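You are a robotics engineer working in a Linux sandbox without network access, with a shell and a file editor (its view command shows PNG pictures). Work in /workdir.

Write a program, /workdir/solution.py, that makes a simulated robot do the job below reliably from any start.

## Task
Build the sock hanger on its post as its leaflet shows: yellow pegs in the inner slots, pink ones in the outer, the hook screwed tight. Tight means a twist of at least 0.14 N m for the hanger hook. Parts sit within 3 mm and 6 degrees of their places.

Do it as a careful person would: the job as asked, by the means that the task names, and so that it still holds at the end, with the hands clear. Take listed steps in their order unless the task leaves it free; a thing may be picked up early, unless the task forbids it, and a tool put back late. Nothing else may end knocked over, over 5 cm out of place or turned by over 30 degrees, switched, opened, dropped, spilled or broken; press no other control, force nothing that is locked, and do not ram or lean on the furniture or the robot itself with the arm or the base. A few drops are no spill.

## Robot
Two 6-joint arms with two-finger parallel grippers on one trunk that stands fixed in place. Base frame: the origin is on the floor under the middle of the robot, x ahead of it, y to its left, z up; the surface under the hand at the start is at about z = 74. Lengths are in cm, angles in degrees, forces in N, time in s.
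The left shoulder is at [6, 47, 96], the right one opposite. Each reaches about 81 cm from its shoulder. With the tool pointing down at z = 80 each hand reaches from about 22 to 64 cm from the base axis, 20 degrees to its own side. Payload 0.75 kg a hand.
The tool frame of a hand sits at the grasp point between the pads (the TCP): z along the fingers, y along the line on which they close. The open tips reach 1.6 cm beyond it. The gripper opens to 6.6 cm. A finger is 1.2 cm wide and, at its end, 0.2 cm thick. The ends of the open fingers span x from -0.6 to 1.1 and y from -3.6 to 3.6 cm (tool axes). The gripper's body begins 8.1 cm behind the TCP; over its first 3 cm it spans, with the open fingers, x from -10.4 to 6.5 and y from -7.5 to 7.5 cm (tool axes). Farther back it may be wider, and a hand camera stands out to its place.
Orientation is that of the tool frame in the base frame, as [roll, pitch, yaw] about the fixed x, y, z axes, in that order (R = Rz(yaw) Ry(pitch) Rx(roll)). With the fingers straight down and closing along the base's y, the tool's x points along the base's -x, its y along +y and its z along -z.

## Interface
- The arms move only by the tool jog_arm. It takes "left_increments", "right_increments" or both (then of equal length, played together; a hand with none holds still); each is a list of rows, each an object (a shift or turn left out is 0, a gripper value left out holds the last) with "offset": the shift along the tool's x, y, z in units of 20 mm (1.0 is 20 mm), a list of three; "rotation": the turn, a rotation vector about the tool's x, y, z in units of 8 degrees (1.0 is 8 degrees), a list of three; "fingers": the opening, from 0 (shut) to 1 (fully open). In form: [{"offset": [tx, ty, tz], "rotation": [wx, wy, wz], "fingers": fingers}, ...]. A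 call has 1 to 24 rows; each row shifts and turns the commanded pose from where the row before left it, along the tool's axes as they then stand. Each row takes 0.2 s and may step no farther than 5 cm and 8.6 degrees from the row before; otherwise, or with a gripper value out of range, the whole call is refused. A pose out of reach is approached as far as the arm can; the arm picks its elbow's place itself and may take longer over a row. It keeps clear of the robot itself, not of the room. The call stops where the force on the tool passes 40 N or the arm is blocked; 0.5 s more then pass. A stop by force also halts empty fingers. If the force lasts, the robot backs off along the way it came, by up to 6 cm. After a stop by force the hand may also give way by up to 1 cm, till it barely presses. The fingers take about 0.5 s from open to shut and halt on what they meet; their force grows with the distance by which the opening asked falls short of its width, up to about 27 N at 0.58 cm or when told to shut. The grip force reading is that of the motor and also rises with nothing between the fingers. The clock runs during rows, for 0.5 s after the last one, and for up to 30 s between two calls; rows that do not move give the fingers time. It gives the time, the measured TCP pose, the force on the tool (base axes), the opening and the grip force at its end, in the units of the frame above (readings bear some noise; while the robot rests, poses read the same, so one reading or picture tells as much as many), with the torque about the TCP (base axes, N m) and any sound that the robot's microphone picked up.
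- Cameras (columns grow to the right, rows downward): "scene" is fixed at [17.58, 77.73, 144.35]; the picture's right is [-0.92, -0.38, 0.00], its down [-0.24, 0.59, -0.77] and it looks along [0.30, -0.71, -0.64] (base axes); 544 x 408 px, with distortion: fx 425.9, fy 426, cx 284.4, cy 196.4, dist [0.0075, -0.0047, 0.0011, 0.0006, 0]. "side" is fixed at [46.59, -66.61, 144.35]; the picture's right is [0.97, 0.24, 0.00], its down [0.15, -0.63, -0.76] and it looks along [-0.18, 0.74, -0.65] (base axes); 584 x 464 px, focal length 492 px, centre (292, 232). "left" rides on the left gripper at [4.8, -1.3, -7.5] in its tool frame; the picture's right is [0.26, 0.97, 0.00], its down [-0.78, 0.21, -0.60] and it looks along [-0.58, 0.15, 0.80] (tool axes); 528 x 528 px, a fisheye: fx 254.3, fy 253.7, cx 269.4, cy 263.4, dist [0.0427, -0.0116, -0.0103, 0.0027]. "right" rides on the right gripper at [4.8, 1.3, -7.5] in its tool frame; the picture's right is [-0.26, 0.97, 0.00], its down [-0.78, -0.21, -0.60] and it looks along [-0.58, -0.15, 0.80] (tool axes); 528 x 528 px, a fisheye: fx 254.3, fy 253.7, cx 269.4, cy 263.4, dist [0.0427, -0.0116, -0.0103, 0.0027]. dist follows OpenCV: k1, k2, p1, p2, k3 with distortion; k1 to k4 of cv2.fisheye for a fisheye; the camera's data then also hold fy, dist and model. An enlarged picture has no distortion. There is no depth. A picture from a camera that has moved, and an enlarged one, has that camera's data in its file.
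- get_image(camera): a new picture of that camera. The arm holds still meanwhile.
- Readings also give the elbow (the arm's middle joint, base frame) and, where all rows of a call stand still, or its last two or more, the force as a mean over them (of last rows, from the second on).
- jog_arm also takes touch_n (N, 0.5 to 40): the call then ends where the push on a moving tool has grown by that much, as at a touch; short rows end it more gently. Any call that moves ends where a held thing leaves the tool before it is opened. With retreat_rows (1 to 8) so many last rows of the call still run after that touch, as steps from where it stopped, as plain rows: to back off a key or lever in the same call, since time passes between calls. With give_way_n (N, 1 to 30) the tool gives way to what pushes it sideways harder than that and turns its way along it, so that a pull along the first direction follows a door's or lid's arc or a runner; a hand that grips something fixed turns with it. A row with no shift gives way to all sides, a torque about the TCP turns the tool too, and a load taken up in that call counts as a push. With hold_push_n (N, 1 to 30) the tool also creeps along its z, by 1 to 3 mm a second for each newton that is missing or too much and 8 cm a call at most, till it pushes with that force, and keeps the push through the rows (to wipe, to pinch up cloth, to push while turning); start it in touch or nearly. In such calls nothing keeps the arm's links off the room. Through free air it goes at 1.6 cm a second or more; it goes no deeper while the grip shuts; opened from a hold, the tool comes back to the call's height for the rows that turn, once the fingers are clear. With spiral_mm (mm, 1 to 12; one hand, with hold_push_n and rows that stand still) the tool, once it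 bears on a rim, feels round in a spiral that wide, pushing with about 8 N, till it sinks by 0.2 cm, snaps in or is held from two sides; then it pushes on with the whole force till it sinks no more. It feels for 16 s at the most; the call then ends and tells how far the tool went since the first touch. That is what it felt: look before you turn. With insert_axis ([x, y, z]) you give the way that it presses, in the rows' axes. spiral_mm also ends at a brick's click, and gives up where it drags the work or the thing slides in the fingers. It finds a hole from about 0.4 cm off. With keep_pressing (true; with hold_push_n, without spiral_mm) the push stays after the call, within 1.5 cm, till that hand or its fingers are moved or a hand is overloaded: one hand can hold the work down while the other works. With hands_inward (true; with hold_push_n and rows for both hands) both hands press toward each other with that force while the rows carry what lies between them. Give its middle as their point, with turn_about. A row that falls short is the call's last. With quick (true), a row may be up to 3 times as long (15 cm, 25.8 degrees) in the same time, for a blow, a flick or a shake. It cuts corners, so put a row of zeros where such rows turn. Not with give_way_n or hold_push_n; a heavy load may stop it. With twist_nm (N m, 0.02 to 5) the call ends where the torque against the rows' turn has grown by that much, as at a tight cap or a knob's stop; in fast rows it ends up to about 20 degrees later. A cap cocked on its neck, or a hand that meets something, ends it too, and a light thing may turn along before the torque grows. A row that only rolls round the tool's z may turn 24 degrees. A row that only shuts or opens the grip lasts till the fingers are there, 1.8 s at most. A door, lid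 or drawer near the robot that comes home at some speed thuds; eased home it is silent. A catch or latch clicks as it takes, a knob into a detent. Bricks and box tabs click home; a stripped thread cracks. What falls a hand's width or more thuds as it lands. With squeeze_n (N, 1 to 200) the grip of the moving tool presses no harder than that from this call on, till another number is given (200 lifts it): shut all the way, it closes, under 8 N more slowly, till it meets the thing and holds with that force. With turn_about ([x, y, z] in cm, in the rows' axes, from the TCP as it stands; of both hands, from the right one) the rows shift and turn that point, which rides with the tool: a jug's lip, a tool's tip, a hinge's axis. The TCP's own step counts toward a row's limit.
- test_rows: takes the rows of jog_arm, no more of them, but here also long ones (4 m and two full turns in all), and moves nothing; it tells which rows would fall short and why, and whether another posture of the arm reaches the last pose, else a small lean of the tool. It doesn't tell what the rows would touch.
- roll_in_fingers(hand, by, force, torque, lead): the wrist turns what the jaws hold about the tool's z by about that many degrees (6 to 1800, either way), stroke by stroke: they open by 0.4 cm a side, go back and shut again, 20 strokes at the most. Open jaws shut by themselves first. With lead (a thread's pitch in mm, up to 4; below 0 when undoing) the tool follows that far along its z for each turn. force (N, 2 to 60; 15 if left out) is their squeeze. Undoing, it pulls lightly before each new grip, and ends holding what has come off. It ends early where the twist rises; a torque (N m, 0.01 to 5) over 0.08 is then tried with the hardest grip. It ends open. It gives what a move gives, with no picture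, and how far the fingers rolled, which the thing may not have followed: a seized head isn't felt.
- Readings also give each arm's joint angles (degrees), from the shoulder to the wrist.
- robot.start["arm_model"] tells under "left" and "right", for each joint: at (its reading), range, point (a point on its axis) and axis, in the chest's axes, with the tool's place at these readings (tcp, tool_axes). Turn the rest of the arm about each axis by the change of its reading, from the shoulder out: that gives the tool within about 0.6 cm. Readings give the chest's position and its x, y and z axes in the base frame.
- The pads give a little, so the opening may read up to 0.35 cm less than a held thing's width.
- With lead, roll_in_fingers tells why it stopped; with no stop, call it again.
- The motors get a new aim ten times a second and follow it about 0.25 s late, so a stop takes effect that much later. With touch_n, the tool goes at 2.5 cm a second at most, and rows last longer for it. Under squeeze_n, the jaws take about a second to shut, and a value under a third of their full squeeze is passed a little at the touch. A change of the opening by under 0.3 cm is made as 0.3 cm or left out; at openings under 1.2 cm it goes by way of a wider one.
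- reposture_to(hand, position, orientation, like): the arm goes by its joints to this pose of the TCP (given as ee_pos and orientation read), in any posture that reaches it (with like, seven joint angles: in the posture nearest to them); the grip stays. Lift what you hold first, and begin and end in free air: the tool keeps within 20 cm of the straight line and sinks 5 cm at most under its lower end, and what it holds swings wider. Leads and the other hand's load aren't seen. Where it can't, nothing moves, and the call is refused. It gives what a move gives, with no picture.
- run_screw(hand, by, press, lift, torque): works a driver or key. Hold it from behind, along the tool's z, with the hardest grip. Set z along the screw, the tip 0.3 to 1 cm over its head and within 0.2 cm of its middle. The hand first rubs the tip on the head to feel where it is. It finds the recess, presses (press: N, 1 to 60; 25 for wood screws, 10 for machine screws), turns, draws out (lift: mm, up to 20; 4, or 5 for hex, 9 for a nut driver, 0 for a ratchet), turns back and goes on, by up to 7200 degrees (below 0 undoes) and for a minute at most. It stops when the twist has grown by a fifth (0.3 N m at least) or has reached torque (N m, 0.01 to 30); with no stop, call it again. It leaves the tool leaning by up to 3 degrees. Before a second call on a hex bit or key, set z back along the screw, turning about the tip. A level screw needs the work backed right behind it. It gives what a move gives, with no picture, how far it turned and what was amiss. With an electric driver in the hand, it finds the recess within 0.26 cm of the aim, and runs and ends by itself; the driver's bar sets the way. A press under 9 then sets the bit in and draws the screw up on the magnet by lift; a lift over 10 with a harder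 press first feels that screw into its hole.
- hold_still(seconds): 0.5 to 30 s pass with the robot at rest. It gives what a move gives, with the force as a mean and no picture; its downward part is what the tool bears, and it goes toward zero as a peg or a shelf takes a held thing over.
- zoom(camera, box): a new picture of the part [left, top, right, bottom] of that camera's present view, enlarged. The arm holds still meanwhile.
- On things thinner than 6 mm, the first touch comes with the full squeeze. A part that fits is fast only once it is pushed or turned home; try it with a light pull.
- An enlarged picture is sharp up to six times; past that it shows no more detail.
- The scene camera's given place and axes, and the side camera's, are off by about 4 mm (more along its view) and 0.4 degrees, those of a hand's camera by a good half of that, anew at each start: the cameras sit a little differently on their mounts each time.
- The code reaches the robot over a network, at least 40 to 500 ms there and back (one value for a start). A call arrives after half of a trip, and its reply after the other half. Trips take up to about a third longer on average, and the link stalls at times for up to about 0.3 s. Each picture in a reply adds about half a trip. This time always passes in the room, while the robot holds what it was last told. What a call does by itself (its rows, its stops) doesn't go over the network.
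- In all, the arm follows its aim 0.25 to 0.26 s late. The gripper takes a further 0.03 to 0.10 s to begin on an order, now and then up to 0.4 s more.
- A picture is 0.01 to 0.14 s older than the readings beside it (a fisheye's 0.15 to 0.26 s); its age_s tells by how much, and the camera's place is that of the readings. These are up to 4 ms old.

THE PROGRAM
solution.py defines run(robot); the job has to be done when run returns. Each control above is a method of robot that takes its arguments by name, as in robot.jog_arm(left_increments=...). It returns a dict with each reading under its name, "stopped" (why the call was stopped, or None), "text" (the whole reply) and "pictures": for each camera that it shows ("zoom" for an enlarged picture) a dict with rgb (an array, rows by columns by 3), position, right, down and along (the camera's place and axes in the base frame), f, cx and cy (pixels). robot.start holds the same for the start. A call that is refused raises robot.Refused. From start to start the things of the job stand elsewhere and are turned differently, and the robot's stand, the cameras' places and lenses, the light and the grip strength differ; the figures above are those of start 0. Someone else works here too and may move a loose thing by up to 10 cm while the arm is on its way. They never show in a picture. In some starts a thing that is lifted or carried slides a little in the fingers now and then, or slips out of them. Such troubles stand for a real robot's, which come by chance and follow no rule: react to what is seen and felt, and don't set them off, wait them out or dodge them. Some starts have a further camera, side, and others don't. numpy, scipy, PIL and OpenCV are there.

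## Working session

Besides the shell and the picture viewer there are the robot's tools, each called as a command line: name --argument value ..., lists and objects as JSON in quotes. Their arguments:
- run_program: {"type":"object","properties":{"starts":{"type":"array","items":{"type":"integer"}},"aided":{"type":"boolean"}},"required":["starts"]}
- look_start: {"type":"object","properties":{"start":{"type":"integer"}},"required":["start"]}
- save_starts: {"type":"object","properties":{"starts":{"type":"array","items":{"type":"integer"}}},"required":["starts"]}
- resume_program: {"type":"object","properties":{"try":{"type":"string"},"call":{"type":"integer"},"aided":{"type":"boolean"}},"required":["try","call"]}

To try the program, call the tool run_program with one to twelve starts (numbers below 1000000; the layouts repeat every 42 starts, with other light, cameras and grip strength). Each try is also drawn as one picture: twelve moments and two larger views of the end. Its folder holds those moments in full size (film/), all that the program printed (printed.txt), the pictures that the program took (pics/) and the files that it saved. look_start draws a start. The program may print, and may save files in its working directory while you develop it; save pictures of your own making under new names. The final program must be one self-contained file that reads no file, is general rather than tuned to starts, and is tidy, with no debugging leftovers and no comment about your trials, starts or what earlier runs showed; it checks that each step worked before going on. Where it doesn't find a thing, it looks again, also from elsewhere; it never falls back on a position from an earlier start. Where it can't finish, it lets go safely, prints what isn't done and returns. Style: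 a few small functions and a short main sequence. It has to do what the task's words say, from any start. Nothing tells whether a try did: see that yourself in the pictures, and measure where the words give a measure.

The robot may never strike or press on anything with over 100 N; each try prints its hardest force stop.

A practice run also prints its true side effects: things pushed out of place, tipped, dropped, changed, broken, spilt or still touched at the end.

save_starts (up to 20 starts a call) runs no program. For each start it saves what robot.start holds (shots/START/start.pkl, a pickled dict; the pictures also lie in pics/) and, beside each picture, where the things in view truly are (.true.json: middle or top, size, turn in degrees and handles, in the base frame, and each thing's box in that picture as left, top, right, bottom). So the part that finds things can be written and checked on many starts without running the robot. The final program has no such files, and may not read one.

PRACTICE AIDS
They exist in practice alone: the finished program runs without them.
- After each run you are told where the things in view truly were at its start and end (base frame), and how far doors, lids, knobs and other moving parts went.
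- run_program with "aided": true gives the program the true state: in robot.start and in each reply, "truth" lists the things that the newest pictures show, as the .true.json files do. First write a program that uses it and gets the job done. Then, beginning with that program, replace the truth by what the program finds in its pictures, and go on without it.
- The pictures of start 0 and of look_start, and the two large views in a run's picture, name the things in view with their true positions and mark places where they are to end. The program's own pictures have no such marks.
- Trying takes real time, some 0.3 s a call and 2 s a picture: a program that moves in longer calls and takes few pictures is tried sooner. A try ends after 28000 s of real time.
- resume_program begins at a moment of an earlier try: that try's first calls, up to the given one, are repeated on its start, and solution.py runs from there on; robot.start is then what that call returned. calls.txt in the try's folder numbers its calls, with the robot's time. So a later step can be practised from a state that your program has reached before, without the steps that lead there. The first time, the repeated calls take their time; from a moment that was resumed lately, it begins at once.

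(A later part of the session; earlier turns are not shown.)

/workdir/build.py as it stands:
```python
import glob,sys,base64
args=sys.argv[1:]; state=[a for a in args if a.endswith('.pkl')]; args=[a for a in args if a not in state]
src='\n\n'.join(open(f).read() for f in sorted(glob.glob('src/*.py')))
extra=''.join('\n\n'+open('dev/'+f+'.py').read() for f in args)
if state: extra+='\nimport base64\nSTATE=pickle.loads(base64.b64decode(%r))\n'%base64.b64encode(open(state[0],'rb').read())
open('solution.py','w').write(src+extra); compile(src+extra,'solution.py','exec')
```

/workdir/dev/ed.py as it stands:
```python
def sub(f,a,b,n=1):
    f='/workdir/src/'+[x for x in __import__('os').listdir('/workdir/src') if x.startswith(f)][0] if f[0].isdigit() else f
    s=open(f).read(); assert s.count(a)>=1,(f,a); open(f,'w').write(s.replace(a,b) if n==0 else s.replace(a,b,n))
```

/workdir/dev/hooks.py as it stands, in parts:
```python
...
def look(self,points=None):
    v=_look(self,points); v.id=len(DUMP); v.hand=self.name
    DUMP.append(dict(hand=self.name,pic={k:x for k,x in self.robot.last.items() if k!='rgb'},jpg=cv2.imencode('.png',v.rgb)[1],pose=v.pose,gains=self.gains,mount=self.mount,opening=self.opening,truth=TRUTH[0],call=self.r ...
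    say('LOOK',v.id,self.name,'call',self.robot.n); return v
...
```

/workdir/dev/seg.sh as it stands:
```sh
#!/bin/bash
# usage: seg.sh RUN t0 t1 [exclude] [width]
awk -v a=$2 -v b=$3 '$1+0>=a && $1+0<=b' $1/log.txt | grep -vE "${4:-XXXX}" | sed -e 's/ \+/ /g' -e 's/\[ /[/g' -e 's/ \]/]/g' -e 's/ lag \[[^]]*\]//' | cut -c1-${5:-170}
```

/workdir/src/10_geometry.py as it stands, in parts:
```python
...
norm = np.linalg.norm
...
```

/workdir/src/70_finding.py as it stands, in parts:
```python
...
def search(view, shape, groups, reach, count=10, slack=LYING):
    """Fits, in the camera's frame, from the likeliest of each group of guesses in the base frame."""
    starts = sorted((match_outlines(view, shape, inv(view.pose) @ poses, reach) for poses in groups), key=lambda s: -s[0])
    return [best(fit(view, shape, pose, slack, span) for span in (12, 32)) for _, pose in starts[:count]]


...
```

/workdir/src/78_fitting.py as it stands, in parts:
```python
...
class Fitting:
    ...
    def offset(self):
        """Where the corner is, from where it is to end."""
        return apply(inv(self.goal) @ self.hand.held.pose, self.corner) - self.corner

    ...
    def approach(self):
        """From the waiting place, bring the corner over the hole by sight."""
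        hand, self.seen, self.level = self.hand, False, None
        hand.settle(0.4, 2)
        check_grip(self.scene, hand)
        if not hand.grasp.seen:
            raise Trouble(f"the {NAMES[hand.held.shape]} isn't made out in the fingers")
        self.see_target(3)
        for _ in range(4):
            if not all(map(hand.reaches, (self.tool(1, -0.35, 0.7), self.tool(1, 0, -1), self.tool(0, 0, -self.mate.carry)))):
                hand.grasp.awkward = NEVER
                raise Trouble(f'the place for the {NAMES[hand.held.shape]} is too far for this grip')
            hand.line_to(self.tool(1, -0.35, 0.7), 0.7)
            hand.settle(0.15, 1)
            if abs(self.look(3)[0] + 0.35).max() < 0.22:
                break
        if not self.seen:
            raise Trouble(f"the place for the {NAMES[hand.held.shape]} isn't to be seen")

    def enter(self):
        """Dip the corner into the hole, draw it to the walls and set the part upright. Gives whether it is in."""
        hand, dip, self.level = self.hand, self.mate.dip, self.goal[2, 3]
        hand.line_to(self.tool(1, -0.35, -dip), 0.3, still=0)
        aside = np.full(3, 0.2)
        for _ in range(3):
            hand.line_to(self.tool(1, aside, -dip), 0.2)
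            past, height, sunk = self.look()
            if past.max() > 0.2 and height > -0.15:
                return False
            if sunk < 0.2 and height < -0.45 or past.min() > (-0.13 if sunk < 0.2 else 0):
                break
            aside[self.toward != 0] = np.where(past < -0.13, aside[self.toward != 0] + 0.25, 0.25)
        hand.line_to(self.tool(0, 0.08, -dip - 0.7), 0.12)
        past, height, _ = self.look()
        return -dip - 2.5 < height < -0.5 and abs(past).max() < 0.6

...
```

```bash
cd /workdir && cat > /tmp/e.py <<'EOF'
exec(open('/workdir/dev/ed.py').read())
sub('78',"""            if abs(self.look(3)[0] + 0.35).max() < 0.22:
                break
""","""            self.look(3)
            if abs(self.offset() + 0.35 * self.toward)[:2].max() < 0.22:
                break
""")
sub('78',"""            if sunk < 0.2 and height < -0.45 or past.min() > (-0.13 if sunk < 0.2 else 0):
                break
            aside[self.toward != 0] = np.where(past < -0.13, aside[self.toward != 0] + 0.25, 0.25)
""","""            short = past < (-0.13 if sunk < 0.2 else 0.2)
            if height < -0.45 or not short.any():
                break
            aside[self.toward != 0] = np.where(short, aside[self.toward != 0] + 0.25, 0.25)
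""")
EOF
python /tmp/e.py; bash dev/seg.sh runs/043_start234 545 660 "LOOK|YAW|locate" 200
```

```text
 545.3 r 4 q [23. -9. 126. 41. 45. -76.] p [35.38 -24.68 97.22] err [-0.12 0.04 0.01] F [4.0, 1.4, -0.8] [0.06, -0.04, -0.02] w 0.71 
 549.2 r 15 q [54. 28. 74. -16. 33. 1.] p [45.51 1.97 100.] err [-0.04 0.12 0.2] F [-3.3, -4.1, -1.3] [-0.05, 0.07, -0.05] w 0.71 
 551.0 r 5 q [60. 32. 66. -22. 39. 9.] p [42.11 6.69 100.65] err [0.1 -0. 0.51] F [-3.7, -5.9, -2.2] [0.11, 0.02, 0.06] w 0.71 
 552.4 r 3 q [60. 32. 66. -22. 39. 10.] p [42.06 6.77 100.26] err [0.05 0.08 0.13] F [-1.0, -2.7, -0.8] [0.04, 0.0, -0.01] w 0.71 
 555.6 r 6 q [60. 36. 64. -22. 37. 11.] p [42.63 7.78 98.14] err [-0.01 0.22 0.3] F [-1.9, -6.2, -0.7] [-0.07, 0.05, -0.04] w 0.71 
 557.0 r 3 q [60. 36. 64. -22. 36. 10.] p [42.98 7.67 98.13] err [0.35 0.11 0.29] F [2.8, 6.1, 0.5] [-0.06, 0.06, -0.07] w 0.71 
 557.0 FIT past [-0.17] h 1.09 rot [-13.9 -0.4 -0.3] F [2.8, 6.1, 0.5] goal [45.4 6.45 85.25] [0.3 0. -0.]
 560.1 r 5 q [60. 36. 66. -23. 34. 12.] p [43. 7.81 97.07] err [0.32 0.25 0.62] F [-0.2, 1.0, 2.5] [-0.09, 0.08, -0.06] w 0.71 
 561.8 r 5 q [60. 36. 66. -23. 34. 11.] p [42.98 7.83 97.05] err [-0.15 0.59 0.6] F [-2.6, -0.1, 4.6] [-0.06, 0.0, -0.04] w 0.71 
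 561.8 FIT past [-0.23] h -0.02 rot [-14.2 -1.2 0.2] F [-2.6, -0.1, 4.6] goal [45.41 6.46 85.29] [0.3 0.1 0.]
 564.6 r 4 q [59. 36. 66. -22. 33. 10.] p [43.11 7.8 97.05] err [-0.24 0.68 0.56] F [-1.8, -0.9, 2.3] [-0.02, -0.02, 0.02] w 0.71 
 564.6 FIT past [-0.19] h -0.04 rot [-14.1 -1.2 0.5] F [-1.8, -0.9, 2.3] goal [45.44 6.45 85.3] [0.5 0.2 0.]
 567.6 r 4 q [59. 36. 66. -21. 34. 10.] p [43.21 7.73 97.07] err [-0.41 0.76 0.57] F [-2.4, -2.4, 0.1] [0.18, -0.03, 0.02] w 0.71 
 567.6 FIT past [-0.26] h -0.05 rot [-13.8 -1. 0.2] F [-2.4, -2.4, 0.1] goal [45.49 6.39 85.3] [0.9 0. 0.]
 573.8 r 20 q [53. 35. 66. 5. 32. -7.] p [45.48 6.16 97.28] err [0.15 0.41 1.29] F [1.1, 3.3, 5.3] [-0.06, 0.06, 0.0] w 0.71 
 573.8 FIT past [-0.11] h 0.05 rot [1.5 -1.7 -0.8] F [1.1, 3.3, 5.3] goal [45.43 6.43 85.27] [0.3 0. 0.1]
 573.8 STEP enter False cpu 2.4
 577.4 r 7 q [52. 35. 64. 5. 34. -6.] p [46. 6.13 98.68] err [0.52 -0.03 0.25] F [2.0, 3.4, -1.3] [-0.1, 0.03, 0.0] w 0.71 
 579.3 r 6 q [60. 33. 66. -21. 38. 9.] p [42.37 6.83 99.96] err [0.17 0.2 -0.13] F [3.0, 5.1, -1.5] [0.11, 0.0, 0.05] w 0.71 
 582.7 r 6 q [60. 36. 65. -23. 35. 11.] p [42.95 7.86 98.22] err [0.24 0.33 0.41] F [-1.9, -4.6, -0.8] [-0.05, 0.08, -0.03] w 0.71 
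 584.0 r 3 q [60. 35. 66. -23. 35. 10.] p [42.82 7.82 97.81] err [0.11 0.29 0.01] F [4.1, 7.2, -0.6] [-0.08, 0.06, -0.07] w 0.71 
 584.0 FIT past [-0.41] h 0.74 rot [-13.9 -0.6 0.2] F [4.1, 7.2, -0.6] goal [45.43 6.46 85.3] [0.3 0. 0.]
 587.1 r 5 q [60. 36. 67. -25. 33. 13.] p [42.94 7.81 97.02] err [0.25 0.24 0.54] F [-0.3, -1.2, 2.1] [-0.08, 0.07, -0.03] w 0.71 
 588.9 r 5 q [60. 36. 67. -24. 32. 11.] p [42.92 7.89 97.] err [-0.22 0.63 0.52] F [1.4, 4.2, 4.6] [-0.18, 0.07, -0.09] w 0.71 
 588.9 FIT past [-0.36] h -0.10 rot [-14.3 -1.7 0.3] F [1.4, 4.2, 4.6] goal [45.48 6.49 85.32] [0.5 0.6 0.]
 591.7 r 4 q [59. 36. 66. -22. 34. 10.] p [43.39 7.59 97.1] err [-0.1 0.38 0.58] F [-3.2, -5.5, 0.1] [0.07, 0.0, 0.01] w 0.71 
 591.7 FIT past [0.02] h -0.02 rot [-14. -0.6 -0.2] F [-3.2, -5.5, 0.1] goal [45.5 6.45 85.32] [0.9 0.3 0.]
 598.2 r 22 q [52. 35. 67. 5. 31. -8.] p [45.93 5.93 97.31] err [0.57 0.08 1.31] F [1.1, 1.3, -0.1] [0.07, -0.08, -0.01] w 0.71 
 598.2 FIT past [0.6] h 0.13 rot [0.5 -1.3 -0.4] F [1.1, 1.3, -0.1] goal [45.4 6.41 85.21] [0.2 0.1 -0.]
 598.2 STEP enter False cpu 1.7
 601.8 r 8 q [52. 35. 64. 5. 33. -7.] p [46.3 5.97 98.53] err [0.37 0.04 0.06] F [2.2, 2.4, -1.9] [-0.08, 0.03, 0.03] w 0.71 
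 604.0 r 7 q [60. 32. 67. -22. 36. 10.] p [42.49 6.68 100.25] err [0.34 0.08 0.15] F [3.4, 6.4, 0.2] [0.02, 0.03, 0.0] w 0.71 
 607.3 r 6 q [60. 35. 66. -23. 34. 11.] p [42.96 7.64 98.21] err [0.26 0.13 0.46] F [-2.3, -5.3, -0.2] [-0.06, 0.08, -0.06] w 0.71 
 608.7 r 3 q [60. 35. 67. -24. 33. 12.] p [42.89 7.73 98.06] err [0.2 0.22 0.31] F [1.0, 2.9, -0.3] [-0.04, 0.05, -0.03] w 0.71 
 608.7 FIT past [-0.29] h 1.05 rot [-14. -1. -0.1] F [1.0, 2.9, -0.3] goal [45.41 6.43 85.26] [0.3 0.1 -0.]
 611.8 r 5 q [60. 35. 68. -25. 31. 13.] p [42.91 7.78 96.99] err [0.23 0.24 0.57] F [0.6, 1.3, 2.9] [-0.09, 0.1, -0.03] w 0.71 
 613.5 r 5 q [60. 35. 68. -25. 31. 12.] p [42.83 7.85 96.96] err [-0.3 0.62 0.54] F [-1.4, 0.5, 4.8] [-0.1, -0.05, -0.05] w 0.71 
 613.5 FIT past [-0.33] h -0.07 rot [-14.6 -1.2 0.6] F [-1.4, 0.5, 4.8] goal [45.43 6.44 85.29] [0.4 0.2 -0.]
 616.4 r 4 q [59. 35. 68. -23. 31. 10.] p [42.96 7.82 96.98] err [-0.42 0.72 0.52] F [-2.4, -1.2, 4.2] [-0.04, -0.06, -0.02] w 0.71 
 616.4 FIT past [-0.3] h -0.08 rot [-14.2 -1.1 1.] F [-2.4, -1.2, 4.2] goal [45.46 6.45 85.29] [0.4 0.2 -0.]
 619.4 r 4 q [59. 35. 68. -22. 31. 11.] p [43.15 7.75 97.04] err [-0.48 0.77 0.56] F [-1.4, -0.1, 2.2] [-0.07, 0.17, -0.04] w 0.71 
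 619.4 FIT past [-0.29] h -0.06 rot [-14. -1. 0.3] F [-1.4, -0.1, 2.2] goal [45.51 6.43 85.3] [0.8 0.1 0.]
 625.5 r 20 q [53. 35. 68. 6. 29. -8.] p [45.54 6.18 97.27] err [0.2 0.38 1.29] F [-2.7, -3.1, 4.0] [0.13, -0.06, -0.04] w 0.71 
 625.5 FIT past [-0.06] h 0.06 rot [1.5 -1.3 -0.5] F [-2.7, -3.1, 4.0] goal [45.43 6.43 85.26] [0.3 -0.1 0.1]
 625.5 STEP enter False cpu 2.5
 629.0 r 7 q [52. 34. 67. 6. 30. -7.] p [45.83 6.17 98.53] err [0.29 -0.01 0.12] F [0.5, 1.0, -2.4] [0.0, 0.01, -0.02] w 0.71 
 631.0 r 6 q [60. 32. 69. -23. 34. 10.] p [42.24 6.91 99.97] err [0.09 0.35 -0.05] F [2.9, 6.0, -0.9] [0.11, -0.02, 0.08] w 0.71 
 631.0 STEP insert TROUBLE the hook doesn't go in
 631.0 STEP recover None cpu 0.4
 631.0 STEP choose HOOK [43.7 6.7 94.7] | r tip[0.3 -0. 9.2] z[0.7 -0. -0.7] x[-0.7 -0. -0.7] w0.8 | cost 0.0 seat [45.4 6.4 90.3] entry [1. 0. 0.] cpu 1.4
 636.6 r 7 q [62. 25. 87. -71. 25. 81.] p [41.76 4.06 99.81] err [0.02 0.24 0.23] F [3.3, 5.4, -1.7] [-0.02, 0.03, -0.13] w 0.71 
 639.8 r 6 q [62. 28. 85. -73. 24. 83.] p [42.6 4.69 98.07] err [-0.08 0.25 0.5] F [-2.3, -4.3, -0.1] [-0.03, -0.03, -0.07] w 0.71 
 641.1 r 3 q [62. 29. 85. -73. 24. 83.] p [42.65 4.59 97.66] err [-0.03 0.15 0.09] F [-0.9, -2.5, -0.2] [0.03, 0.04, 0.05] w 0.71 
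 641.1 FIT past [-0.25] h 0.79 rot [0.2 -14.1 0.3] F [-0.9, -2.5, -0.2] goal [45.42 6.51 85.3] [0.2 0.1 0.]
 644.2 r 5 q [61. 30. 86. -76. 23. 87.] p [42.81 4.74 96.71] err [0.18 0.28 0.44] F [0.8, 0.1, 1.6] [-0.08, 0.05, -0.11] w 0.71 
 645.9 r 5 q [61. 31. 84. -75. 23. 85.] p [43.16 4.99 96.59] err [0.08 0.22 0.31] F [-4.5, -4.5, 0.7] [-0.13, 0.05, 0.0] w 0.71 
 645.9 FIT past [0.23] h -0.29 rot [1. -14. 0.3] F [-4.5, -4.5, 0.7] goal [45.5 6.68 85.3] [-0.9 0. 0.]
 652.7 r 24 q [59. 39. 62. -30. 38. 40.] p [45.2 6.77 96.31] err [0.2 0.26 0.4] F [-3.2, -5.3, -1.3] [0.14, -0.03, 0.08] w 0.71 
 652.7 FIT past [0.04] h -0.94 rot [-1. 0.5 -0.3] F [-3.2, -5.3, -1.3] goal [45.49 6.63 85.34] [-0.2 2.1 0.]
 652.7 STEP enter True cpu 1.1
 655.5 r 4 q [59. 38. 64. -29. 36. 39.] p [45.38 6.75 96.27] err [0.14 0.24 -0.09] F [3.5, 7.6, -1.1] [-0.09, 0.04, -0.05] w 0.71 
 655.5 FIT past [0.04] h -1.04 rot [-0.8 1. 0.3] F [3.5, 7.6, -1.1] goal [45.56 6.6 85.4] [-0.2 2.2 -0.]
 655.5 STEP push True cpu 0.6
 657.9 r 1 q [59. 39. 63. -29. 36. 39.] p [45.47 6.93 96.33] err [0.09 0.18 0.06] F [-4.5, -7.6, -1.7] [-0.11, 0.1, -0.01] w 0.71 
 659.8 r 1 q [59. 39. 63. -29. 36. 39.] p [45.49 6.93 96.32] err [0.11 0.18 0.05] F [-1.3, -0.9, 0.4] [0.05, -0.04, 0.06] w 2.31 
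```

```bash
cd /workdir && cat > dev/c13.py <<'EOF'
import re,glob,numpy as np
np.set_printoptions(precision=2,suppress=True,linewidth=200)
R=[]
for r in sorted(glob.glob('runs/04[123]*')+glob.glob('runs/039*')):
    ev=[];cur=None
    for l in open(r+'/log.txt'):
        m=re.search(r'STEP choose (\S+)',l)
        if m: cur=m[1]
        m=re.search(r' [lr] (\d+) .* err \[(.*?)\]',l)
        if m: ev.append(('j',int(m[1]),np.array(m[2].split(),float)))
        m=re.search(r'FIT past \[(.*?)\] h (\S+)',l)
        if m: ev.append(('f',float(m[2])))
        if 'STEP enter' in l:
            fs=[i for i,e in enumerate(ev) if e[0]=='f' and i+3<len(ev) and ev[i+1][0]=='j' and ev[i+2][0]=='j' and ev[i+3][0]=='f' and ev[i+1][1]>3 and e[1]>0.2]
            if fs:
                i=fs[-1]
                if ev[i-1][0]=='j' and ev[i-1][1]==3 and ev[i-2][0]=='j': a,b,st=ev[i-2][2],ev[i-1][2],1
                else: a=b=ev[i-1][2]; st=0
                R.append((cur[:3],st,a,b,ev[i+1][2],ev[i+2][2],'True' in l))
        if 'STEP' in l: ev=[]
for kind in ('PEG','ARM','HOO'):
  for st in (0,1):
    S=[r for r in R if r[0]==kind and r[1]==st]
    if not S: continue
    a,b,c,d=[np.array([r[k] for r in S]) for k in (2,3,4,5)]
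    h=lambda e:np.percentile(np.linalg.norm(e[:,:2],axis=1),[50,90])
    print(kind,st,len(S),'a',h(a),'b',h(b),'c',h(c),'d',h(d),'z',a[:,2].mean().round(2),b[:,2].mean().round(2),c[:,2].mean().round(2),'fail',sum(not r[6] for r in S))
    if st: print('   regress c on a,b',np.linalg.lstsq(np.column_stack([a[:,:2].ravel(),b[:,:2].ravel()]),c[:,:2].ravel(),rcond=None)[0])
EOF
python dev/c13.py
```

```text
PEG 0 52 a [0.08 0.13] b [0.08 0.13] c [0.14 0.23] d [0.17 0.33] z 0.02 0.02 0.19 fail 1
PEG 1 263 a [0.18 0.32] b [0.12 0.23] c [0.16 0.28] d [0.18 0.31] z 0.14 -0.0 0.2 fail 14
   regress c on a,b [-0.1   0.83]
ARM 0 34 a [0.09 0.12] b [0.09 0.12] c [0.25 0.37] d [0.37 0.51] z 0.01 0.01 0.7 fail 0
ARM 1 131 a [0.16 0.26] b [0.12 0.2 ] c [0.27 0.38] d [0.42 0.62] z 0.16 0.01 0.69 fail 0
   regress c on a,b [0.07 1.11]
HOO 0 6 a [0.06 0.08] b [0.06 0.08] c [0.15 0.2 ] d [0.15 0.46] z 0.02 0.02 0.22 fail 0
HOO 1 42 a [0.2 0.3] b [0.16 0.3 ] c [0.23 0.42] d [0.33 0.82] z 0.21 0.03 0.32 fail 9
   regress c on a,b [-0.31  1.31]
```

```bash
cd /workdir && python build.py hooks x18 && rm -rf old/src_044 && cp -r src old/src_044
```

```text
(no output)
```

run_program --starts '[210,221,234,219,300,301,302,303,304,305,306,307]' --aided true

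```text
start 210: the program ran to its end; ended at 1637 s after 931 calls; force stops 0; side effects: none; picture: runs/047_start210/film.png
truly, at the start (base frame, cm): hanger arm middle [53.8, 14.0, 75.5], turned -101.0 degrees; hanger arm middle [42.1, 14.5, 75.5], turned 168.0 degrees; hanger arm middle [47.4, 27.7, 75.8], turned 146.0 degrees; hanger arm middle [29.2, 35.3, 76.8], turned -90.0 degrees; yellow peg middle [47.7, -15.0, 79.0], turned -90.0 degrees; yellow peg middle [47.7, -25.0, 79.0], turned -90.0 degrees; yellow peg middle [39.7, -30.0, 79.0], turned -90.0 degrees; yellow peg middle [39.7, -20.0, 79.0], turned -90.0 degrees; pink peg middle [47.7, -20.0, 79.0], turned -90.0 degrees; pink peg middle [47.7, -30.0, 79.0], turned -90.0 degrees; pink peg middle [39.7, -15.0, 79.0], turned -90.0 degrees; pink peg middle [39.7, -25.0, 79.0], turned -90.0 degrees; hanger hook middle [30.7, -19.0, 80.0], turned -90.0 degrees; hanger hub middle [40.2, 6.0, 83.4], turned -45.0 degrees; sock hanger board middle [40.7, 6.0, 77.8], turned -90.0 degrees; sock hanger leaflet middle [69.1, 11.8, 87.3], turned -93.0 degrees
truly, at the end (base frame, cm): hanger arm middle [45.9, 0.2, 84.0], turned -45.0 degrees; hanger arm middle [46.0, 11.8, 84.0], turned 45.0 degrees; hanger arm middle [34.3, 0.3, 84.0], turned -136.0 degrees; hanger arm middle [34.4, 11.7, 84.0], turned 135.0 degrees; yellow peg middle [45.7, 11.6, 83.2], turned 45.0 degrees; yellow peg middle [45.6, 0.4, 83.2], turned -43.0 degrees; yellow peg middle [34.6, 11.6, 83.2], turned -46.0 degrees; yellow peg middle [34.6, 0.5, 83.2], turned -136.0 degrees; pink peg middle [49.5, 15.3, 83.2], turned 45.0 degrees; pink peg middle [49.4, -3.5, 83.2], turned -45.0 degrees; pink peg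 middle [30.7, -3.2, 83.2], turned -136.0 degrees; pink peg middle [30.7, 15.3, 83.2], turned -45.0 degrees; hanger hook middle [40.2, 6.0, 90.6], turned 100.0 degrees; hanger hub middle [40.2, 6.0, 83.4], turned -46.0 degrees
4144 cpu 343 real 2721

start 221: the program ran to its end; ended at 1508 s after 868 calls; force stops 0; side effects: none; picture: runs/047_start221/film.png
truly, at the start (base frame, cm): hanger arm middle [53.5, 23.0, 75.5], turned 179.0 degrees; hanger arm middle [61.3, 36.0, 76.4], turned 175.0 degrees; hanger arm middle [36.7, 24.5, 75.1], turned -168.0 degrees; hanger arm middle [41.5, 32.4, 76.8], turned -160.0 degrees; yellow peg middle [57.7, -15.0, 79.0], turned -90.0 degrees; yellow peg middle [57.7, -25.0, 79.0], turned -90.0 degrees; yellow peg middle [49.7, -30.0, 79.0], turned -90.0 degrees; yellow peg middle [49.7, -20.0, 79.0], turned -90.0 degrees; pink peg middle [57.7, -20.0, 79.0], turned -90.0 degrees; pink peg middle [57.7, -30.0, 79.0], turned -90.0 degrees; pink peg middle [49.7, -15.0, 79.0], turned -90.0 degrees; pink peg middle [49.7, -25.0, 79.0], turned -90.0 degrees; hanger hook middle [42.1, -22.6, 77.5], turned -15.0 degrees; hanger hub middle [50.2, 6.0, 83.4], turned -45.0 degrees; sock hanger board middle [50.7, 6.0, 77.8], turned -90.0 degrees
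truly, at the end (base frame, cm): hanger arm middle [44.3, 11.8, 84.0], turned 135.0 degrees; hanger arm middle [44.3, 0.3, 84.0], turned -135.0 degrees; hanger arm middle [55.9, 0.3, 84.0], turned -45.0 degrees; hanger arm middle [56.0, 11.7, 84.0], turned 44.0 degrees; yellow peg middle [44.6, 11.5, 83.2], turned -45.0 degrees; yellow peg middle [55.6, 0.5, 83.2], turned -45.0 degrees; yellow peg middle [55.8, 11.4, 83.2], turned 44.0 degrees; yellow peg middle [44.6, 0.5, 83.2], turned -135.0 degrees; pink peg middle [59.7, 15.2, 83.2], turned 45.0 degrees; pink peg middle [40.7, -3.3, 83.2], turned 46.0 degrees; pink peg middle [59.4, -3.3, 83.2], turned -45.0 degrees; pink peg middle [40.8, 15.3, 83.2], turned -45.0 degrees; hanger hook middle [50.1, 6.0, 90.6], turned 159.0 degrees
4144 cpu 314 real 2569

start 234: the program ran to its end; ended at 1492 s after 847 calls; force stops 0; side effects: none; picture: runs/047_start234/film.png
truly, at the start (base frame, cm): hanger arm middle [66.6, 41.8, 75.5], turned 76.0 degrees; hanger arm middle [45.1, 21.1, 75.5], turned -2.0 degrees; hanger arm middle [37.1, 32.4, 75.5], turned 81.0 degrees; hanger arm middle [35.5, 16.8, 75.5], turned -88.0 degrees; yellow peg middle [52.7, -15.0, 79.0], turned -90.0 degrees; yellow peg middle [52.7, -25.0, 79.0], turned -90.0 degrees; yellow peg middle [44.7, -30.0, 79.0], turned -90.0 degrees; yellow peg middle [44.7, -20.0, 79.0], turned -90.0 degrees; pink peg middle [52.7, -20.0, 79.0], turned -90.0 degrees; pink peg middle [52.7, -30.0, 79.0], turned -90.0 degrees; pink peg middle [44.7, -15.0, 79.0], turned -90.0 degrees; pink peg middle [44.7, -25.0, 79.0], turned -90.0 degrees; hanger hook middle [30.3, -17.1, 77.5], turned -85.0 degrees; hanger hub middle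 [45.2, 6.0, 83.4], turned -45.0 degrees; sock hanger board middle [45.7, 6.0, 77.8], turned -90.0 degrees
truly, at the end (base frame, cm): hanger arm middle [39.3, 0.1, 84.0], turned -135.0 degrees; hanger arm middle [50.8, 11.7, 84.0], turned 45.0 degrees; hanger arm middle [39.2, 11.6, 84.0], turned 137.0 degrees; hanger arm middle [50.9, 0.2, 84.0], turned -44.0 degrees; yellow peg middle [50.6, 11.4, 83.2], turned 46.0 degrees; yellow peg middle [50.6, 0.4, 83.2], turned -44.0 degrees; yellow peg middle [39.6, 11.3, 83.2], turned -43.0 degrees; yellow peg middle [39.6, 0.4, 83.2], turned -135.0 degrees; pink peg middle [35.6, 15.0, 83.2], turned -43.0 degrees; pink peg middle [54.4, 15.3, 83.2], turned 45.0 degrees; pink peg middle [35.8, -3.4, 83.2], turned -135.0 degrees; pink peg middle [54.5, -3.4, 83.2], turned -45.0 degrees; hanger hook middle [45.1, 5.9, 90.6], turned -177.0 degrees; hanger hub middle [45.1, 5.9, 83.4], turned -45.0 degrees
4144 cpu 300 real 2536

start 219: the program ran to its end; ended at 3641 s after 1814 calls; force stops 0; side effects: none; picture: runs/047_start219/film.png
truly, at the start (base frame, cm): hanger arm middle [67.3, 46.1, 75.0], turned -174.0 degrees; hanger arm middle [34.8, 23.8, 75.1], turned -129.0 degrees; hanger arm middle [45.9, 41.0, 76.8], turned -105.0 degrees; hanger arm middle [53.7, 25.1, 75.5], turned 45.0 degrees; yellow peg middle [57.7, -10.0, 79.0], turned -90.0 degrees; yellow peg middle [57.7, -20.0, 79.0], turned -90.0 degrees; yellow peg middle [49.7, -25.0, 79.0], turned -90.0 degrees; yellow peg middle [49.7, -15.0, 79.0], turned -90.0 degrees; pink peg middle [57.7, -15.0, 79.0], turned -90.0 degrees; pink peg middle [57.7, -25.0, 79.0], turned -90.0 degrees; pink peg middle [49.7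, -10.0, 79.0], turned -90.0 degrees; pink peg middle [49.7, -20.0, 79.0], turned -90.0 degrees; hanger hook middle [42.6, -14.1, 77.5], turned 164.0 degrees; hanger hub middle [50.2, 11.0, 83.4], turned -45.0 degrees; sock hanger board middle [50.7, 11.0, 77.8], turned -90.0 degrees; new impeller middle [58.9, -67.0, 75.2], turned -90.0 degrees
truly, at the end (base frame, cm): hanger arm middle [44.4, 5.2, 84.0], turned -135.0 degrees; hanger arm middle [56.2, 16.6, 84.0], turned 42.0 degrees; hanger arm middle [44.4, 16.7, 84.0], turned 135.0 degrees; hanger arm middle [55.9, 5.2, 84.0], turned -45.0 degrees; yellow peg middle [56.0, 16.3, 83.2], turned 43.0 degrees; yellow peg middle [55.7, 5.5, 83.2], turned -46.0 degrees; yellow peg middle [44.8, 16.5, 83.2], turned -45.0 degrees; yellow peg middle [44.6, 5.5, 83.2], turned -136.0 degrees; pink peg middle [40.2, -12.6, 75.5], turned 149.0 degrees; pink peg middle [57.6, -25.1, 79.0], turned -90.0 degrees; pink peg middle [40.9, 20.3, 83.2], turned -45.0 degrees; pink peg middle [59.5, 1.5, 83.2], turned -45.0 degrees; hanger hook middle [50.2, 11.0, 90.6], turned 100.0 degrees; hanger hub middle [50.2, 11.0, 83.4], turned -45.0 degrees
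Stopped because the pink peg doesn't go in. Not done: pink peg, pink peg, pink peg
4141 cpu 595 real 5805

start 300: the program ran to its end; ended at 1633 s after 946 calls; force stops 1, the hardest at 53 N; side effects: none; picture: runs/047_start300/film.png
truly, at the start (base frame, cm): hanger arm middle [57.0, 37.5, 75.8], turned 64.0 degrees; hanger arm middle [34.7, 40.6, 75.4], turned 178.0 degrees; hanger arm middle [53.6, 8.4, 75.5], turned -93.0 degrees; hanger arm middle [36.8, 30.2, 76.0], turned 5.0 degrees; yellow peg middle [52.7, -20.0, 79.0], turned -90.0 degrees; yellow peg middle [52.7, -30.0, 79.0], turned -90.0 degrees; yellow peg middle [44.7, -35.0, 79.0], turned -90.0 degrees; yellow peg middle [44.7, -25.0, 79.0], turned -90.0 degrees; pink peg middle [52.7, -25.0, 79.0], turned -90.0 degrees; pink peg middle [52.7, -35.0, 79.0], turned -90.0 degrees; pink peg middle [44.7, -20.0, 79.0], turned -90.0 degrees; pink peg middle [44.7, -30.0, 79.0], turned -90.0 degrees; hanger hook middle [31.7, -22.0, 77.5], turned 90.0 degrees; hanger hub middle [45.2, 1.0, 83.4], turned -45.0 degrees; sock hanger board middle [45.7, 1.0, 77.8], turned -90.0 degrees
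truly, at the end (base frame, cm): hanger arm middle [39.5, 6.7, 84.0], turned 135.0 degrees; hanger arm middle [39.4, -4.8, 84.0], turned -135.0 degrees; hanger arm middle [51.0, -4.8, 84.0], turned -45.0 degrees; hanger arm middle [51.0, 6.8, 84.0], turned 45.0 degrees; yellow peg middle [39.7, 6.5, 83.2], turned -46.0 degrees; yellow peg middle [50.8, -4.6, 83.2], turned -45.0 degrees; yellow peg middle [39.8, -4.6, 83.2], turned 45.0 degrees; yellow peg middle [50.7, 6.5, 83.2], turned 46.0 degrees; pink peg middle [54.6, 10.3, 83.2], turned -134.0 degrees; pink peg middle [54.6, -8.4, 83.2], turned -45.0 degrees; pink peg middle [35.8, 10.3, 83.2], turned -42.0 degrees; pink peg middle [35.9, -8.4, 83.2], turned 45.0 degrees; hanger hook middle [45.2, 1.0, 90.6], turned 61.0 degrees
4144 cpu 372 real 2746

start 301: the program ran to its end; ended at 1605 s after 863 calls; force stops 0; side effects: none; picture: runs/047_start301/film.png
truly, at the start (base frame, cm): hanger arm middle [60.5, 24.3, 76.7], turned 94.0 degrees; hanger arm middle [52.8, 30.7, 76.8], turned -111.0 degrees; hanger arm middle [47.1, 16.3, 75.5], turned 134.0 degrees; hanger arm middle [39.6, 23.6, 76.4], turned -177.0 degrees; yellow peg middle [57.7, -20.0, 79.0], turned -90.0 degrees; yellow peg middle [57.7, -30.0, 79.0], turned -90.0 degrees; yellow peg middle [49.7, -35.0, 79.0], turned -90.0 degrees; yellow peg middle [49.7, -25.0, 79.0], turned -90.0 degrees; pink peg middle [57.7, -25.0, 79.0], turned -90.0 degrees; pink peg middle [57.7, -35.0, 79.0], turned -90.0 degrees; pink peg middle [49.7, -20.0, 79.0], turned -90.0 degrees; pink peg middle [49.7, -30.0, 79.0], turned -90.0 degrees; hanger hook middle [39.3, -23.3, 77.5], turned -2.0 degrees; hanger hub middle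 [50.2, 1.0, 83.4], turned -45.0 degrees; sock hanger board middle [50.7, 1.0, 77.8], turned -90.0 degrees
truly, at the end (base frame, cm): hanger arm middle [56.1, -4.6, 84.0], turned -44.0 degrees; hanger arm middle [44.6, -4.8, 84.0], turned -133.0 degrees; hanger arm middle [44.3, 6.6, 84.0], turned 137.0 degrees; hanger arm middle [55.9, 6.9, 84.0], turned 46.0 degrees; yellow peg middle [44.8, -4.5, 83.2], turned -135.0 degrees; yellow peg middle [55.9, -4.4, 83.2], turned -43.0 degrees; yellow peg middle [55.6, 6.6, 83.2], turned 47.0 degrees; yellow peg middle [44.5, 6.3, 83.2], turned -43.0 degrees; pink peg middle [59.8, -8.2, 83.2], turned -43.0 degrees; pink peg middle [41.0, -8.5, 83.2], turned 47.0 degrees; pink peg middle [40.6, 10.0, 83.2], turned -43.0 degrees; pink peg middle [59.4, 10.6, 83.2], turned 48.0 degrees; hanger hook middle [50.2, 1.0, 90.6], turned 166.0 degrees
4144 cpu 323 real 2661

start 302: the program ran to its end; ended at 1550 s after 920 calls; force stops 0; side effects: none; picture: runs/047_start302/film.png
truly, at the start (base frame, cm): hanger arm middle [54.6, 35.4, 75.3], turned -118.0 degrees; hanger arm middle [55.2, 25.3, 76.0], turned -173.0 degrees; hanger arm middle [49.2, 8.3, 75.5], turned -31.0 degrees; hanger arm middle [64.6, 9.7, 75.5], turned 40.0 degrees; yellow peg middle [62.7, -25.0, 79.0], turned -90.0 degrees; yellow peg middle [62.7, -35.0, 79.0], turned -90.0 degrees; yellow peg middle [54.7, -40.0, 79.0], turned -90.0 degrees; yellow peg middle [54.7, -30.0, 79.0], turned -90.0 degrees; pink peg middle [62.7, -30.0, 79.0], turned -90.0 degrees; pink peg middle [62.7, -40.0, 79.0], turned -90.0 degrees; pink peg middle [54.7, -25.0, 79.0], turned -90.0 degrees; pink peg middle [54.7, -35.0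, 79.0], turned -90.0 degrees; hanger hook middle [39.6, -28.0, 77.5], turned -97.0 degrees; hanger hub middle [55.2, -4.0, 83.4], turned -45.0 degrees; sock hanger board middle [55.7, -4.0, 77.8], turned -90.0 degrees
truly, at the end (base frame, cm): hanger arm middle [49.4, -9.9, 84.0], turned -135.0 degrees; hanger arm middle [60.8, 1.8, 84.0], turned 46.0 degrees; hanger arm middle [61.0, -9.8, 84.0], turned -45.0 degrees; hanger arm middle [49.3, 1.6, 84.0], turned 136.0 degrees; yellow peg middle [60.6, 1.5, 83.2], turned 47.0 degrees; yellow peg middle [60.7, -9.7, 83.2], turned -44.0 degrees; yellow peg middle [49.7, -9.7, 83.2], turned -136.0 degrees; yellow peg middle [49.6, 1.3, 83.2], turned -44.0 degrees; pink peg middle [64.7, -13.4, 83.2], turned -45.0 degrees; pink peg middle [45.9, -13.5, 83.2], turned -134.0 degrees; pink peg middle [64.4, 5.3, 83.2], turned 45.0 degrees; pink peg middle [45.6, 5.1, 83.2], turned -43.0 degrees; hanger hook middle [55.1, -4.1, 90.6], turned -19.0 degrees
4144 cpu 309 real 2603

start 303: the program ran to its end; ended at 1398 s after 880 calls; force stops 0; side effects: none; picture: runs/047_start303/film.png
truly, at the start (base frame, cm): hanger arm middle [67.3, 46.1, 75.0], turned -174.0 degrees; hanger arm middle [34.8, 23.8, 75.1], turned -129.0 degrees; hanger arm middle [45.9, 41.0, 76.8], turned -105.0 degrees; hanger arm middle [53.7, 25.1, 75.5], turned 45.0 degrees; yellow peg middle [57.7, -10.0, 79.0], turned -90.0 degrees; yellow peg middle [57.7, -20.0, 79.0], turned -90.0 degrees; yellow peg middle [49.7, -25.0, 79.0], turned -90.0 degrees; yellow peg middle [49.7, -15.0, 79.0], turned -90.0 degrees; pink peg middle [57.7, -15.0, 79.0], turned -90.0 degrees; pink peg middle [57.7, -25.0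, 79.0], turned -90.0 degrees; pink peg middle [49.7, -10.0, 79.0], turned -90.0 degrees; pink peg middle [49.7, -20.0, 79.0], turned -90.0 degrees; hanger hook middle [42.6, -14.1, 77.5], turned 164.0 degrees; hanger hub middle [50.2, 11.0, 83.4], turned -45.0 degrees; sock hanger board middle [50.7, 11.0, 77.8], turned -90.0 degrees
truly, at the end (base frame, cm): hanger arm middle [44.4, 5.0, 84.0], turned -134.0 degrees; hanger arm middle [55.8, 16.8, 84.0], turned 46.0 degrees; hanger arm middle [44.2, 16.6, 84.0], turned 136.0 degrees; hanger arm middle [56.0, 5.3, 84.0], turned -44.0 degrees; yellow peg middle [55.6, 16.5, 83.2], turned 46.0 degrees; yellow peg middle [55.7, 5.6, 83.2], turned -45.0 degrees; yellow peg middle [44.5, 16.4, 83.2], turned -43.0 degrees; yellow peg middle [44.7, 5.3, 83.2], turned -133.0 degrees; pink peg middle [59.3, 20.4, 83.2], turned 46.0 degrees; pink peg middle [41.0, 1.4, 83.2], turned -134.0 degrees; pink peg middle [40.6, 20.1, 83.2], turned -44.0 degrees; pink peg middle [59.6, 1.7, 83.2], turned -43.0 degrees; hanger hook middle [50.1, 10.9, 90.6], turned 163.0 degrees; hanger hub middle [50.1, 10.9, 83.4], turned -44.0 degrees
4144 cpu 292 real 2506

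start 304: the program ran to its end; ended at 1274 s after 842 calls; force stops 0; side effects: none; picture: runs/047_start304/film.png
truly, at the start (base frame, cm): hanger arm middle [69.9, 28.2, 76.0], turned -139.0 degrees; hanger arm middle [55.4, 27.0, 76.6], turned 106.0 degrees; hanger arm middle [43.1, 40.4, 76.0], turned -163.0 degrees; hanger arm middle [48.0, 12.1, 75.5], turned -134.0 degrees; yellow peg middle [62.7, -20.0, 79.0], turned -90.0 degrees; yellow peg middle [62.7, -30.0, 79.0], turned -90.0 degrees; yellow peg middle [54.7, -35.0, 79.0], turned -90.0 degrees; yellow peg middle [54.7, -25.0, 79.0], turned -90.0 degrees; pink peg middle [62.7, -25.0, 79.0], turned -90.0 degrees; pink peg middle [62.7, -35.0, 79.0], turned -90.0 degrees; pink peg middle [54.7, -20.0, 79.0], turned -90.0 degrees; pink peg middle [54.7, -30.0, 79.0], turned -90.0 degrees; hanger hook middle [42.3, -24.0, 77.5], turned -52.0 degrees; hanger hub middle [55.2, 1.0, 83.4], turned -45.0 degrees; sock hanger board middle [55.7, 1.0, 77.8], turned -90.0 degrees
truly, at the end (base frame, cm): hanger arm middle [60.8, 6.8, 84.0], turned 45.0 degrees; hanger arm middle [49.3, 6.7, 84.0], turned 135.0 degrees; hanger arm middle [49.3, -4.8, 84.0], turned -135.0 degrees; hanger arm middle [60.8, -4.8, 84.0], turned -45.0 degrees; yellow peg middle [49.4, 6.5, 83.2], turned -44.0 degrees; yellow peg middle [60.5, -4.5, 83.2], turned -45.0 degrees; yellow peg middle [60.6, 6.5, 83.2], turned 45.0 degrees; yellow peg middle [49.6, -4.5, 83.2], turned -134.0 degrees; pink peg middle [64.4, 10.3, 83.2], turned 46.0 degrees; pink peg middle [45.7, 10.2, 83.2], turned -45.0 degrees; pink peg middle [45.7, -8.4, 83.2], turned 47.0 degrees; pink peg middle [64.4, -8.3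, 83.2], turned -44.0 degrees; hanger hook middle [55.0, 1.0, 90.6], turned -36.0 degrees
4144 cpu 283 real 2348

start 305: the program ran to its end; ended at 1589 s after 931 calls; force stops 0; side effects: none; picture: runs/047_start305/film.png
truly, at the start (base frame, cm): hanger arm middle [53.5, 23.0, 75.5], turned 179.0 degrees; hanger arm middle [61.3, 36.0, 76.4], turned 175.0 degrees; hanger arm middle [36.7, 24.6, 75.1], turned -168.0 degrees; hanger arm middle [41.4, 32.4, 76.8], turned -160.0 degrees; yellow peg middle [57.7, -15.0, 79.0], turned -90.0 degrees; yellow peg middle [57.7, -25.0, 79.0], turned -90.0 degrees; yellow peg middle [49.7, -30.0, 79.0], turned -90.0 degrees; yellow peg middle [49.7, -20.0, 79.0], turned -90.0 degrees; pink peg middle [57.7, -20.0, 79.0], turned -90.0 degrees; pink peg middle [57.7, -30.0, 79.0], turned -90.0 degrees; pink peg middle [49.7, -15.0, 79.0], turned -90.0 degrees; pink peg middle [49.7, -25.0, 79.0], turned -90.0 degrees; hanger hook middle [42.1, -22.5, 77.5], turned -15.0 degrees; hanger hub middle [50.2, 6.0, 83.4], turned -45.0 degrees; sock hanger board middle [50.7, 6.0, 77.8], turned -90.0 degrees; new impeller middle [58.9, -72.0, 75.2], turned -90.0 degrees
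truly, at the end (base frame, cm): hanger arm middle [44.0, 11.4, 84.0], turned 137.0 degrees; hanger arm middle [44.4, -0.2, 84.0], turned -133.0 degrees; hanger arm middle [55.9, 0.2, 84.0], turned -43.0 degrees; hanger arm middle [55.7, 11.7, 84.0], turned 46.0 degrees; yellow peg middle [55.4, 11.4, 83.2], turned 46.0 degrees; yellow peg middle [55.6, 0.5, 83.2], turned -47.0 degrees; yellow peg middle [44.3, 11.1, 83.2], turned -42.0 degrees; yellow peg middle [44.7, 0.2, 83.2], turned -133.0 degrees; pink peg middle [59.2, 15.2, 83.2], turned 46.0 degrees; pink peg middle [40.9, -3.8, 83.2], turned 47.0 degrees; pink peg middle [40.3, 14.8, 83.2], turned -43.0 degrees; pink peg middle [59.5, -3.2, 83.2], turned -43.0 degrees; hanger hook middle [50.0, 5.8, 90.6], turned 160.0 degrees
4144 cpu 336 real 2662

start 306: the program ran to its end; ended at 1557 s after 801 calls; force stops 0; side effects: none; picture: runs/047_start306/film.png
truly, at the start (base frame, cm): hanger arm middle [67.0, 30.5, 75.1], turned -5.0 degrees; hanger arm middle [41.0, 21.3, 76.0], turned -83.0 degrees; hanger arm middle [56.6, 20.5, 76.0], turned -107.0 degrees; hanger arm middle [41.4, -3.8, 75.5], turned -109.0 degrees; yellow peg middle [57.7, -25.0, 79.0], turned -90.0 degrees; yellow peg middle [57.7, -35.0, 79.0], turned -90.0 degrees; yellow peg middle [49.7, -40.0, 79.0], turned -90.0 degrees; yellow peg middle [49.7, -30.0, 79.0], turned -90.0 degrees; pink peg middle [57.7, -30.0, 79.0], turned -90.0 degrees; pink peg middle [57.7, -40.0, 79.0], turned -90.0 degrees; pink peg middle [49.7, -25.0, 79.0], turned -90.0 degrees; pink peg middle [49.7, -35.0, 79.0], turned -90.0 degrees; hanger hook middle [44.8, -33.5, 77.5], turned -36.0 degrees; hanger hub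 middle [50.2, -4.0, 83.4], turned -45.0 degrees; sock hanger board middle [50.7, -4.0, 77.8], turned -90.0 degrees
truly, at the end (base frame, cm): hanger arm middle [44.2, 1.6, 84.0], turned 137.0 degrees; hanger arm middle [44.6, -10.0, 84.0], turned -133.0 degrees; hanger arm middle [55.8, 2.0, 84.0], turned 47.0 degrees; hanger arm middle [56.1, -9.6, 84.0], turned -43.0 degrees; yellow peg middle [40.2, -23.2, 75.5], turned 123.0 degrees; yellow peg middle [55.9, -9.4, 83.2], turned -42.0 degrees; yellow peg middle [44.5, 1.4, 83.2], turned -43.0 degrees; yellow peg middle [44.8, -9.7, 83.2], turned -133.0 degrees; pink peg middle [57.7, -30.0, 79.0], turned -90.0 degrees; pink peg middle [57.7, -40.0, 79.0], turned -90.0 degrees; pink peg middle [49.7, -25.0, 79.0], turned -90.0 degrees; pink peg middle [49.7, -35.0, 79.0], turned -90.0 degrees; hanger hook middle [50.2, -4.0, 90.6], turned -20.0 degrees
Stopped because the yellow peg lies otherwise than was thought. Not done: yellow peg, pink peg, pink peg, pink peg, pink peg
4130 cpu 266 real 2288

start 307: the program ran to its end; ended at 1586 s after 896 calls; force stops 0; side effects: none; picture: runs/047_start307/film.png
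truly, at the start (base frame, cm): hanger arm middle [49.4, 4.4, 75.5], turned 16.0 degrees; hanger arm middle [29.8, 2.7, 76.0], turned -138.0 degrees; hanger arm middle [41.2, 20.3, 76.8], turned -90.0 degrees; hanger arm middle [55.5, 29.5, 75.0], turned -60.0 degrees; yellow peg middle [52.7, -30.0, 79.0], turned -90.0 degrees; yellow peg middle [52.7, -40.0, 79.0], turned -90.0 degrees; yellow peg middle [44.7, -45.0, 79.0], turned -90.0 degrees; yellow peg middle [44.7, -35.0, 79.0], turned -90.0 degrees; pink peg middle [52.7, -35.0, 79.0], turned -90.0 degrees; pink peg middle [52.7, -45.0, 79.0], turned -90.0 degrees; pink peg middle [44.7, -30.0, 79.0], turned -90.0 degrees; pink peg middle [44.7, -40.0, 79.0], turned -90.0 degrees; hanger hook middle [30.9, -33.2, 77.5], turned -177.0 degrees; hanger hub middle [45.2, -9.0, 83.4], turned -45.0 degrees; sock hanger board middle [45.7, -9.0, 77.8], turned -90.0 degrees
truly, at the end (base frame, cm): hanger arm middle [50.8, -14.9, 84.0], turned -46.0 degrees; hanger arm middle [50.9, -3.2, 84.0], turned 46.0 degrees; hanger arm middle [39.4, -3.2, 84.0], turned 134.0 degrees; hanger arm middle [39.2, -14.7, 84.0], turned -136.0 degrees; yellow peg middle [39.7, -3.5, 83.2], turned -46.0 degrees; yellow peg middle [50.5, -14.6, 83.2], turned -48.0 degrees; yellow peg middle [50.5, -3.5, 83.2], turned -134.0 degrees; yellow peg middle [39.6, -14.5, 83.2], turned 44.0 degrees; pink peg middle [54.4, 0.4, 83.2], turned 46.0 degrees; pink peg middle [35.7, -18.3, 83.2], turned 44.0 degrees; pink peg middle [54.4, -18.6, 83.2], turned -46.0 degrees; pink peg middle [35.8, 0.4, 83.2], turned -46.0 degrees; hanger hook middle [45.1, -9.0, 90.6], turned -21.0 degrees; hanger hub middle [45.1, -9.0, 83.4], turned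 -46.0 degrees
4144 cpu 311 real 2607
```

```bash
cd /workdir; ls runs | tail -20; python dev/st.py 'runs/047*'; diff -r src old/src_044 && echo same
```

```text
043_start218
043_start219
043_start220
043_start221
043_start222
043_start226
043_start228
043_start234
047_start210
047_start219
047_start221
047_start234
047_start300
047_start301
047_start302
047_start303
047_start304
047_start305
047_start306
047_start307
047_start210  A+ A+ A>>+ A+ H+(0.4)ssssssT Y+ Y+ Y+ Y>[1053 insert:yellow peg isn't made out in finge]v Y[1119 insert:yellow peg isn't made out in finge]v Y>>+ P+ P+(-0.4) P+ P>-+ t=1626
047_start219  Hv A+ A+ A---[594 insert:arm doesn't go in]+ A-+ H+(0.4)ssssssT Y+ Y+ Y+ Y>+ P+(None)[1508 insert:pink peg didn't stay in its place] P-[1758 insert:place for pink peg is too far for ][1781 hand_over:there is no room to take pink peg ]>>--[1990 insert:place for pink peg is too far for ]>>---[2206 insert:pink peg doesn't go in]---[2310 insert:pink peg doesn't go in]--+[2429 insert:pink peg doesn't go in]>+ P---[2678 insert:pink peg doesn't go in]---[2782 insert:pink peg doesn't go in]---[2906 insert:pink peg doesn't go in]+++[3041 insert:pink peg doesn't go in]>>+-+[3231 insert:pink peg doesn't go in]--+[3341 insert:pink peg doesn't go in]+[3403 insert:place for pink peg isn't to be see]>>+++[3620 insert:pink peg doesn't go in]v t=3636
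047_start221  Hv A+ A+ A>+ A>+ H+ssssssT Y+ Y+ Y+ Y>+ P+ P+ P+ P>+ t=1499
047_start234  Hv A+ A+ A+ A>>+ H+(0.4)ssssssT Y+ Y+ Y+ Y>+ P+ P+ P+ P>+ t=1482
047_start300 [214 pick_up:hook isn't where it was] H>v A+[377 pick_up:left hand can't go straight there][394 pick_up:left hand was stopped: stopped in ][403 pick_up:arm isn't where it was] A>+ A+ A>>>+ H+sssssssT Y+ Y+ Y+ Y>+ P+ P+ P+ P>+ t=1624
047_start301  Hv A+[362 pick_up:arm isn't where it was] A>+ A>>+ A>+ H+ssssssT Y+ Y+ Y+ Y>+ P+ P+ P+ P>+ t=1594
047_start302  Hv A+ A>>+ A>+ A>>>+ H+(0.4)sssssssT Y+ Y+ Y-+ Y>+ P+ P+ P+ P>+ t=1541
047_start303  Hv A+ A+ A+ A+ H[523 insert:place for hook isn't to be seen]+ssssssT Y+ Y++ Y+ Y>+ P+ P+ P+ P>+ t=1389
047_start304  Hv A+ A+ A>+ A>+ H+(0.4)ssssssT Y+ Y+ Y+ Y>+ P+ P+ P+ P>+ t=1266
047_start305 F H>v A+ A+ A>+ A>>>+ H+(0.4)ssssssT Y+ Y+ Y+ Y>+ P+ P+ P+ P>+ t=1580
047_start306  H>>v A+ A>+ A>+ A>>+ H+ssssssssT Y+ Y+ Y+ Y>v[1280 choose:no yellow peg can be brought to it][1312 pick_up:fingers missed yellow peg] Y>[1401 hand_over:yellow peg lies otherwise than was][1423 hand_over:yellow peg lies otherwise than was][1446 hand_over:yellow peg lies otherwise than was][1484 hand_over:yellow peg lies otherwise than was][1508 hand_over:yellow peg lies otherwise than was][1532 hand_over:yellow peg lies otherwise than was]v t=1553
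047_start307  Hv A+ A>+ A+ A>>>+ H+(0.5)ssssssT Y+ Y+ Y+ Y>+ P+ P+ P+ P>>>+ t=1580
same
```

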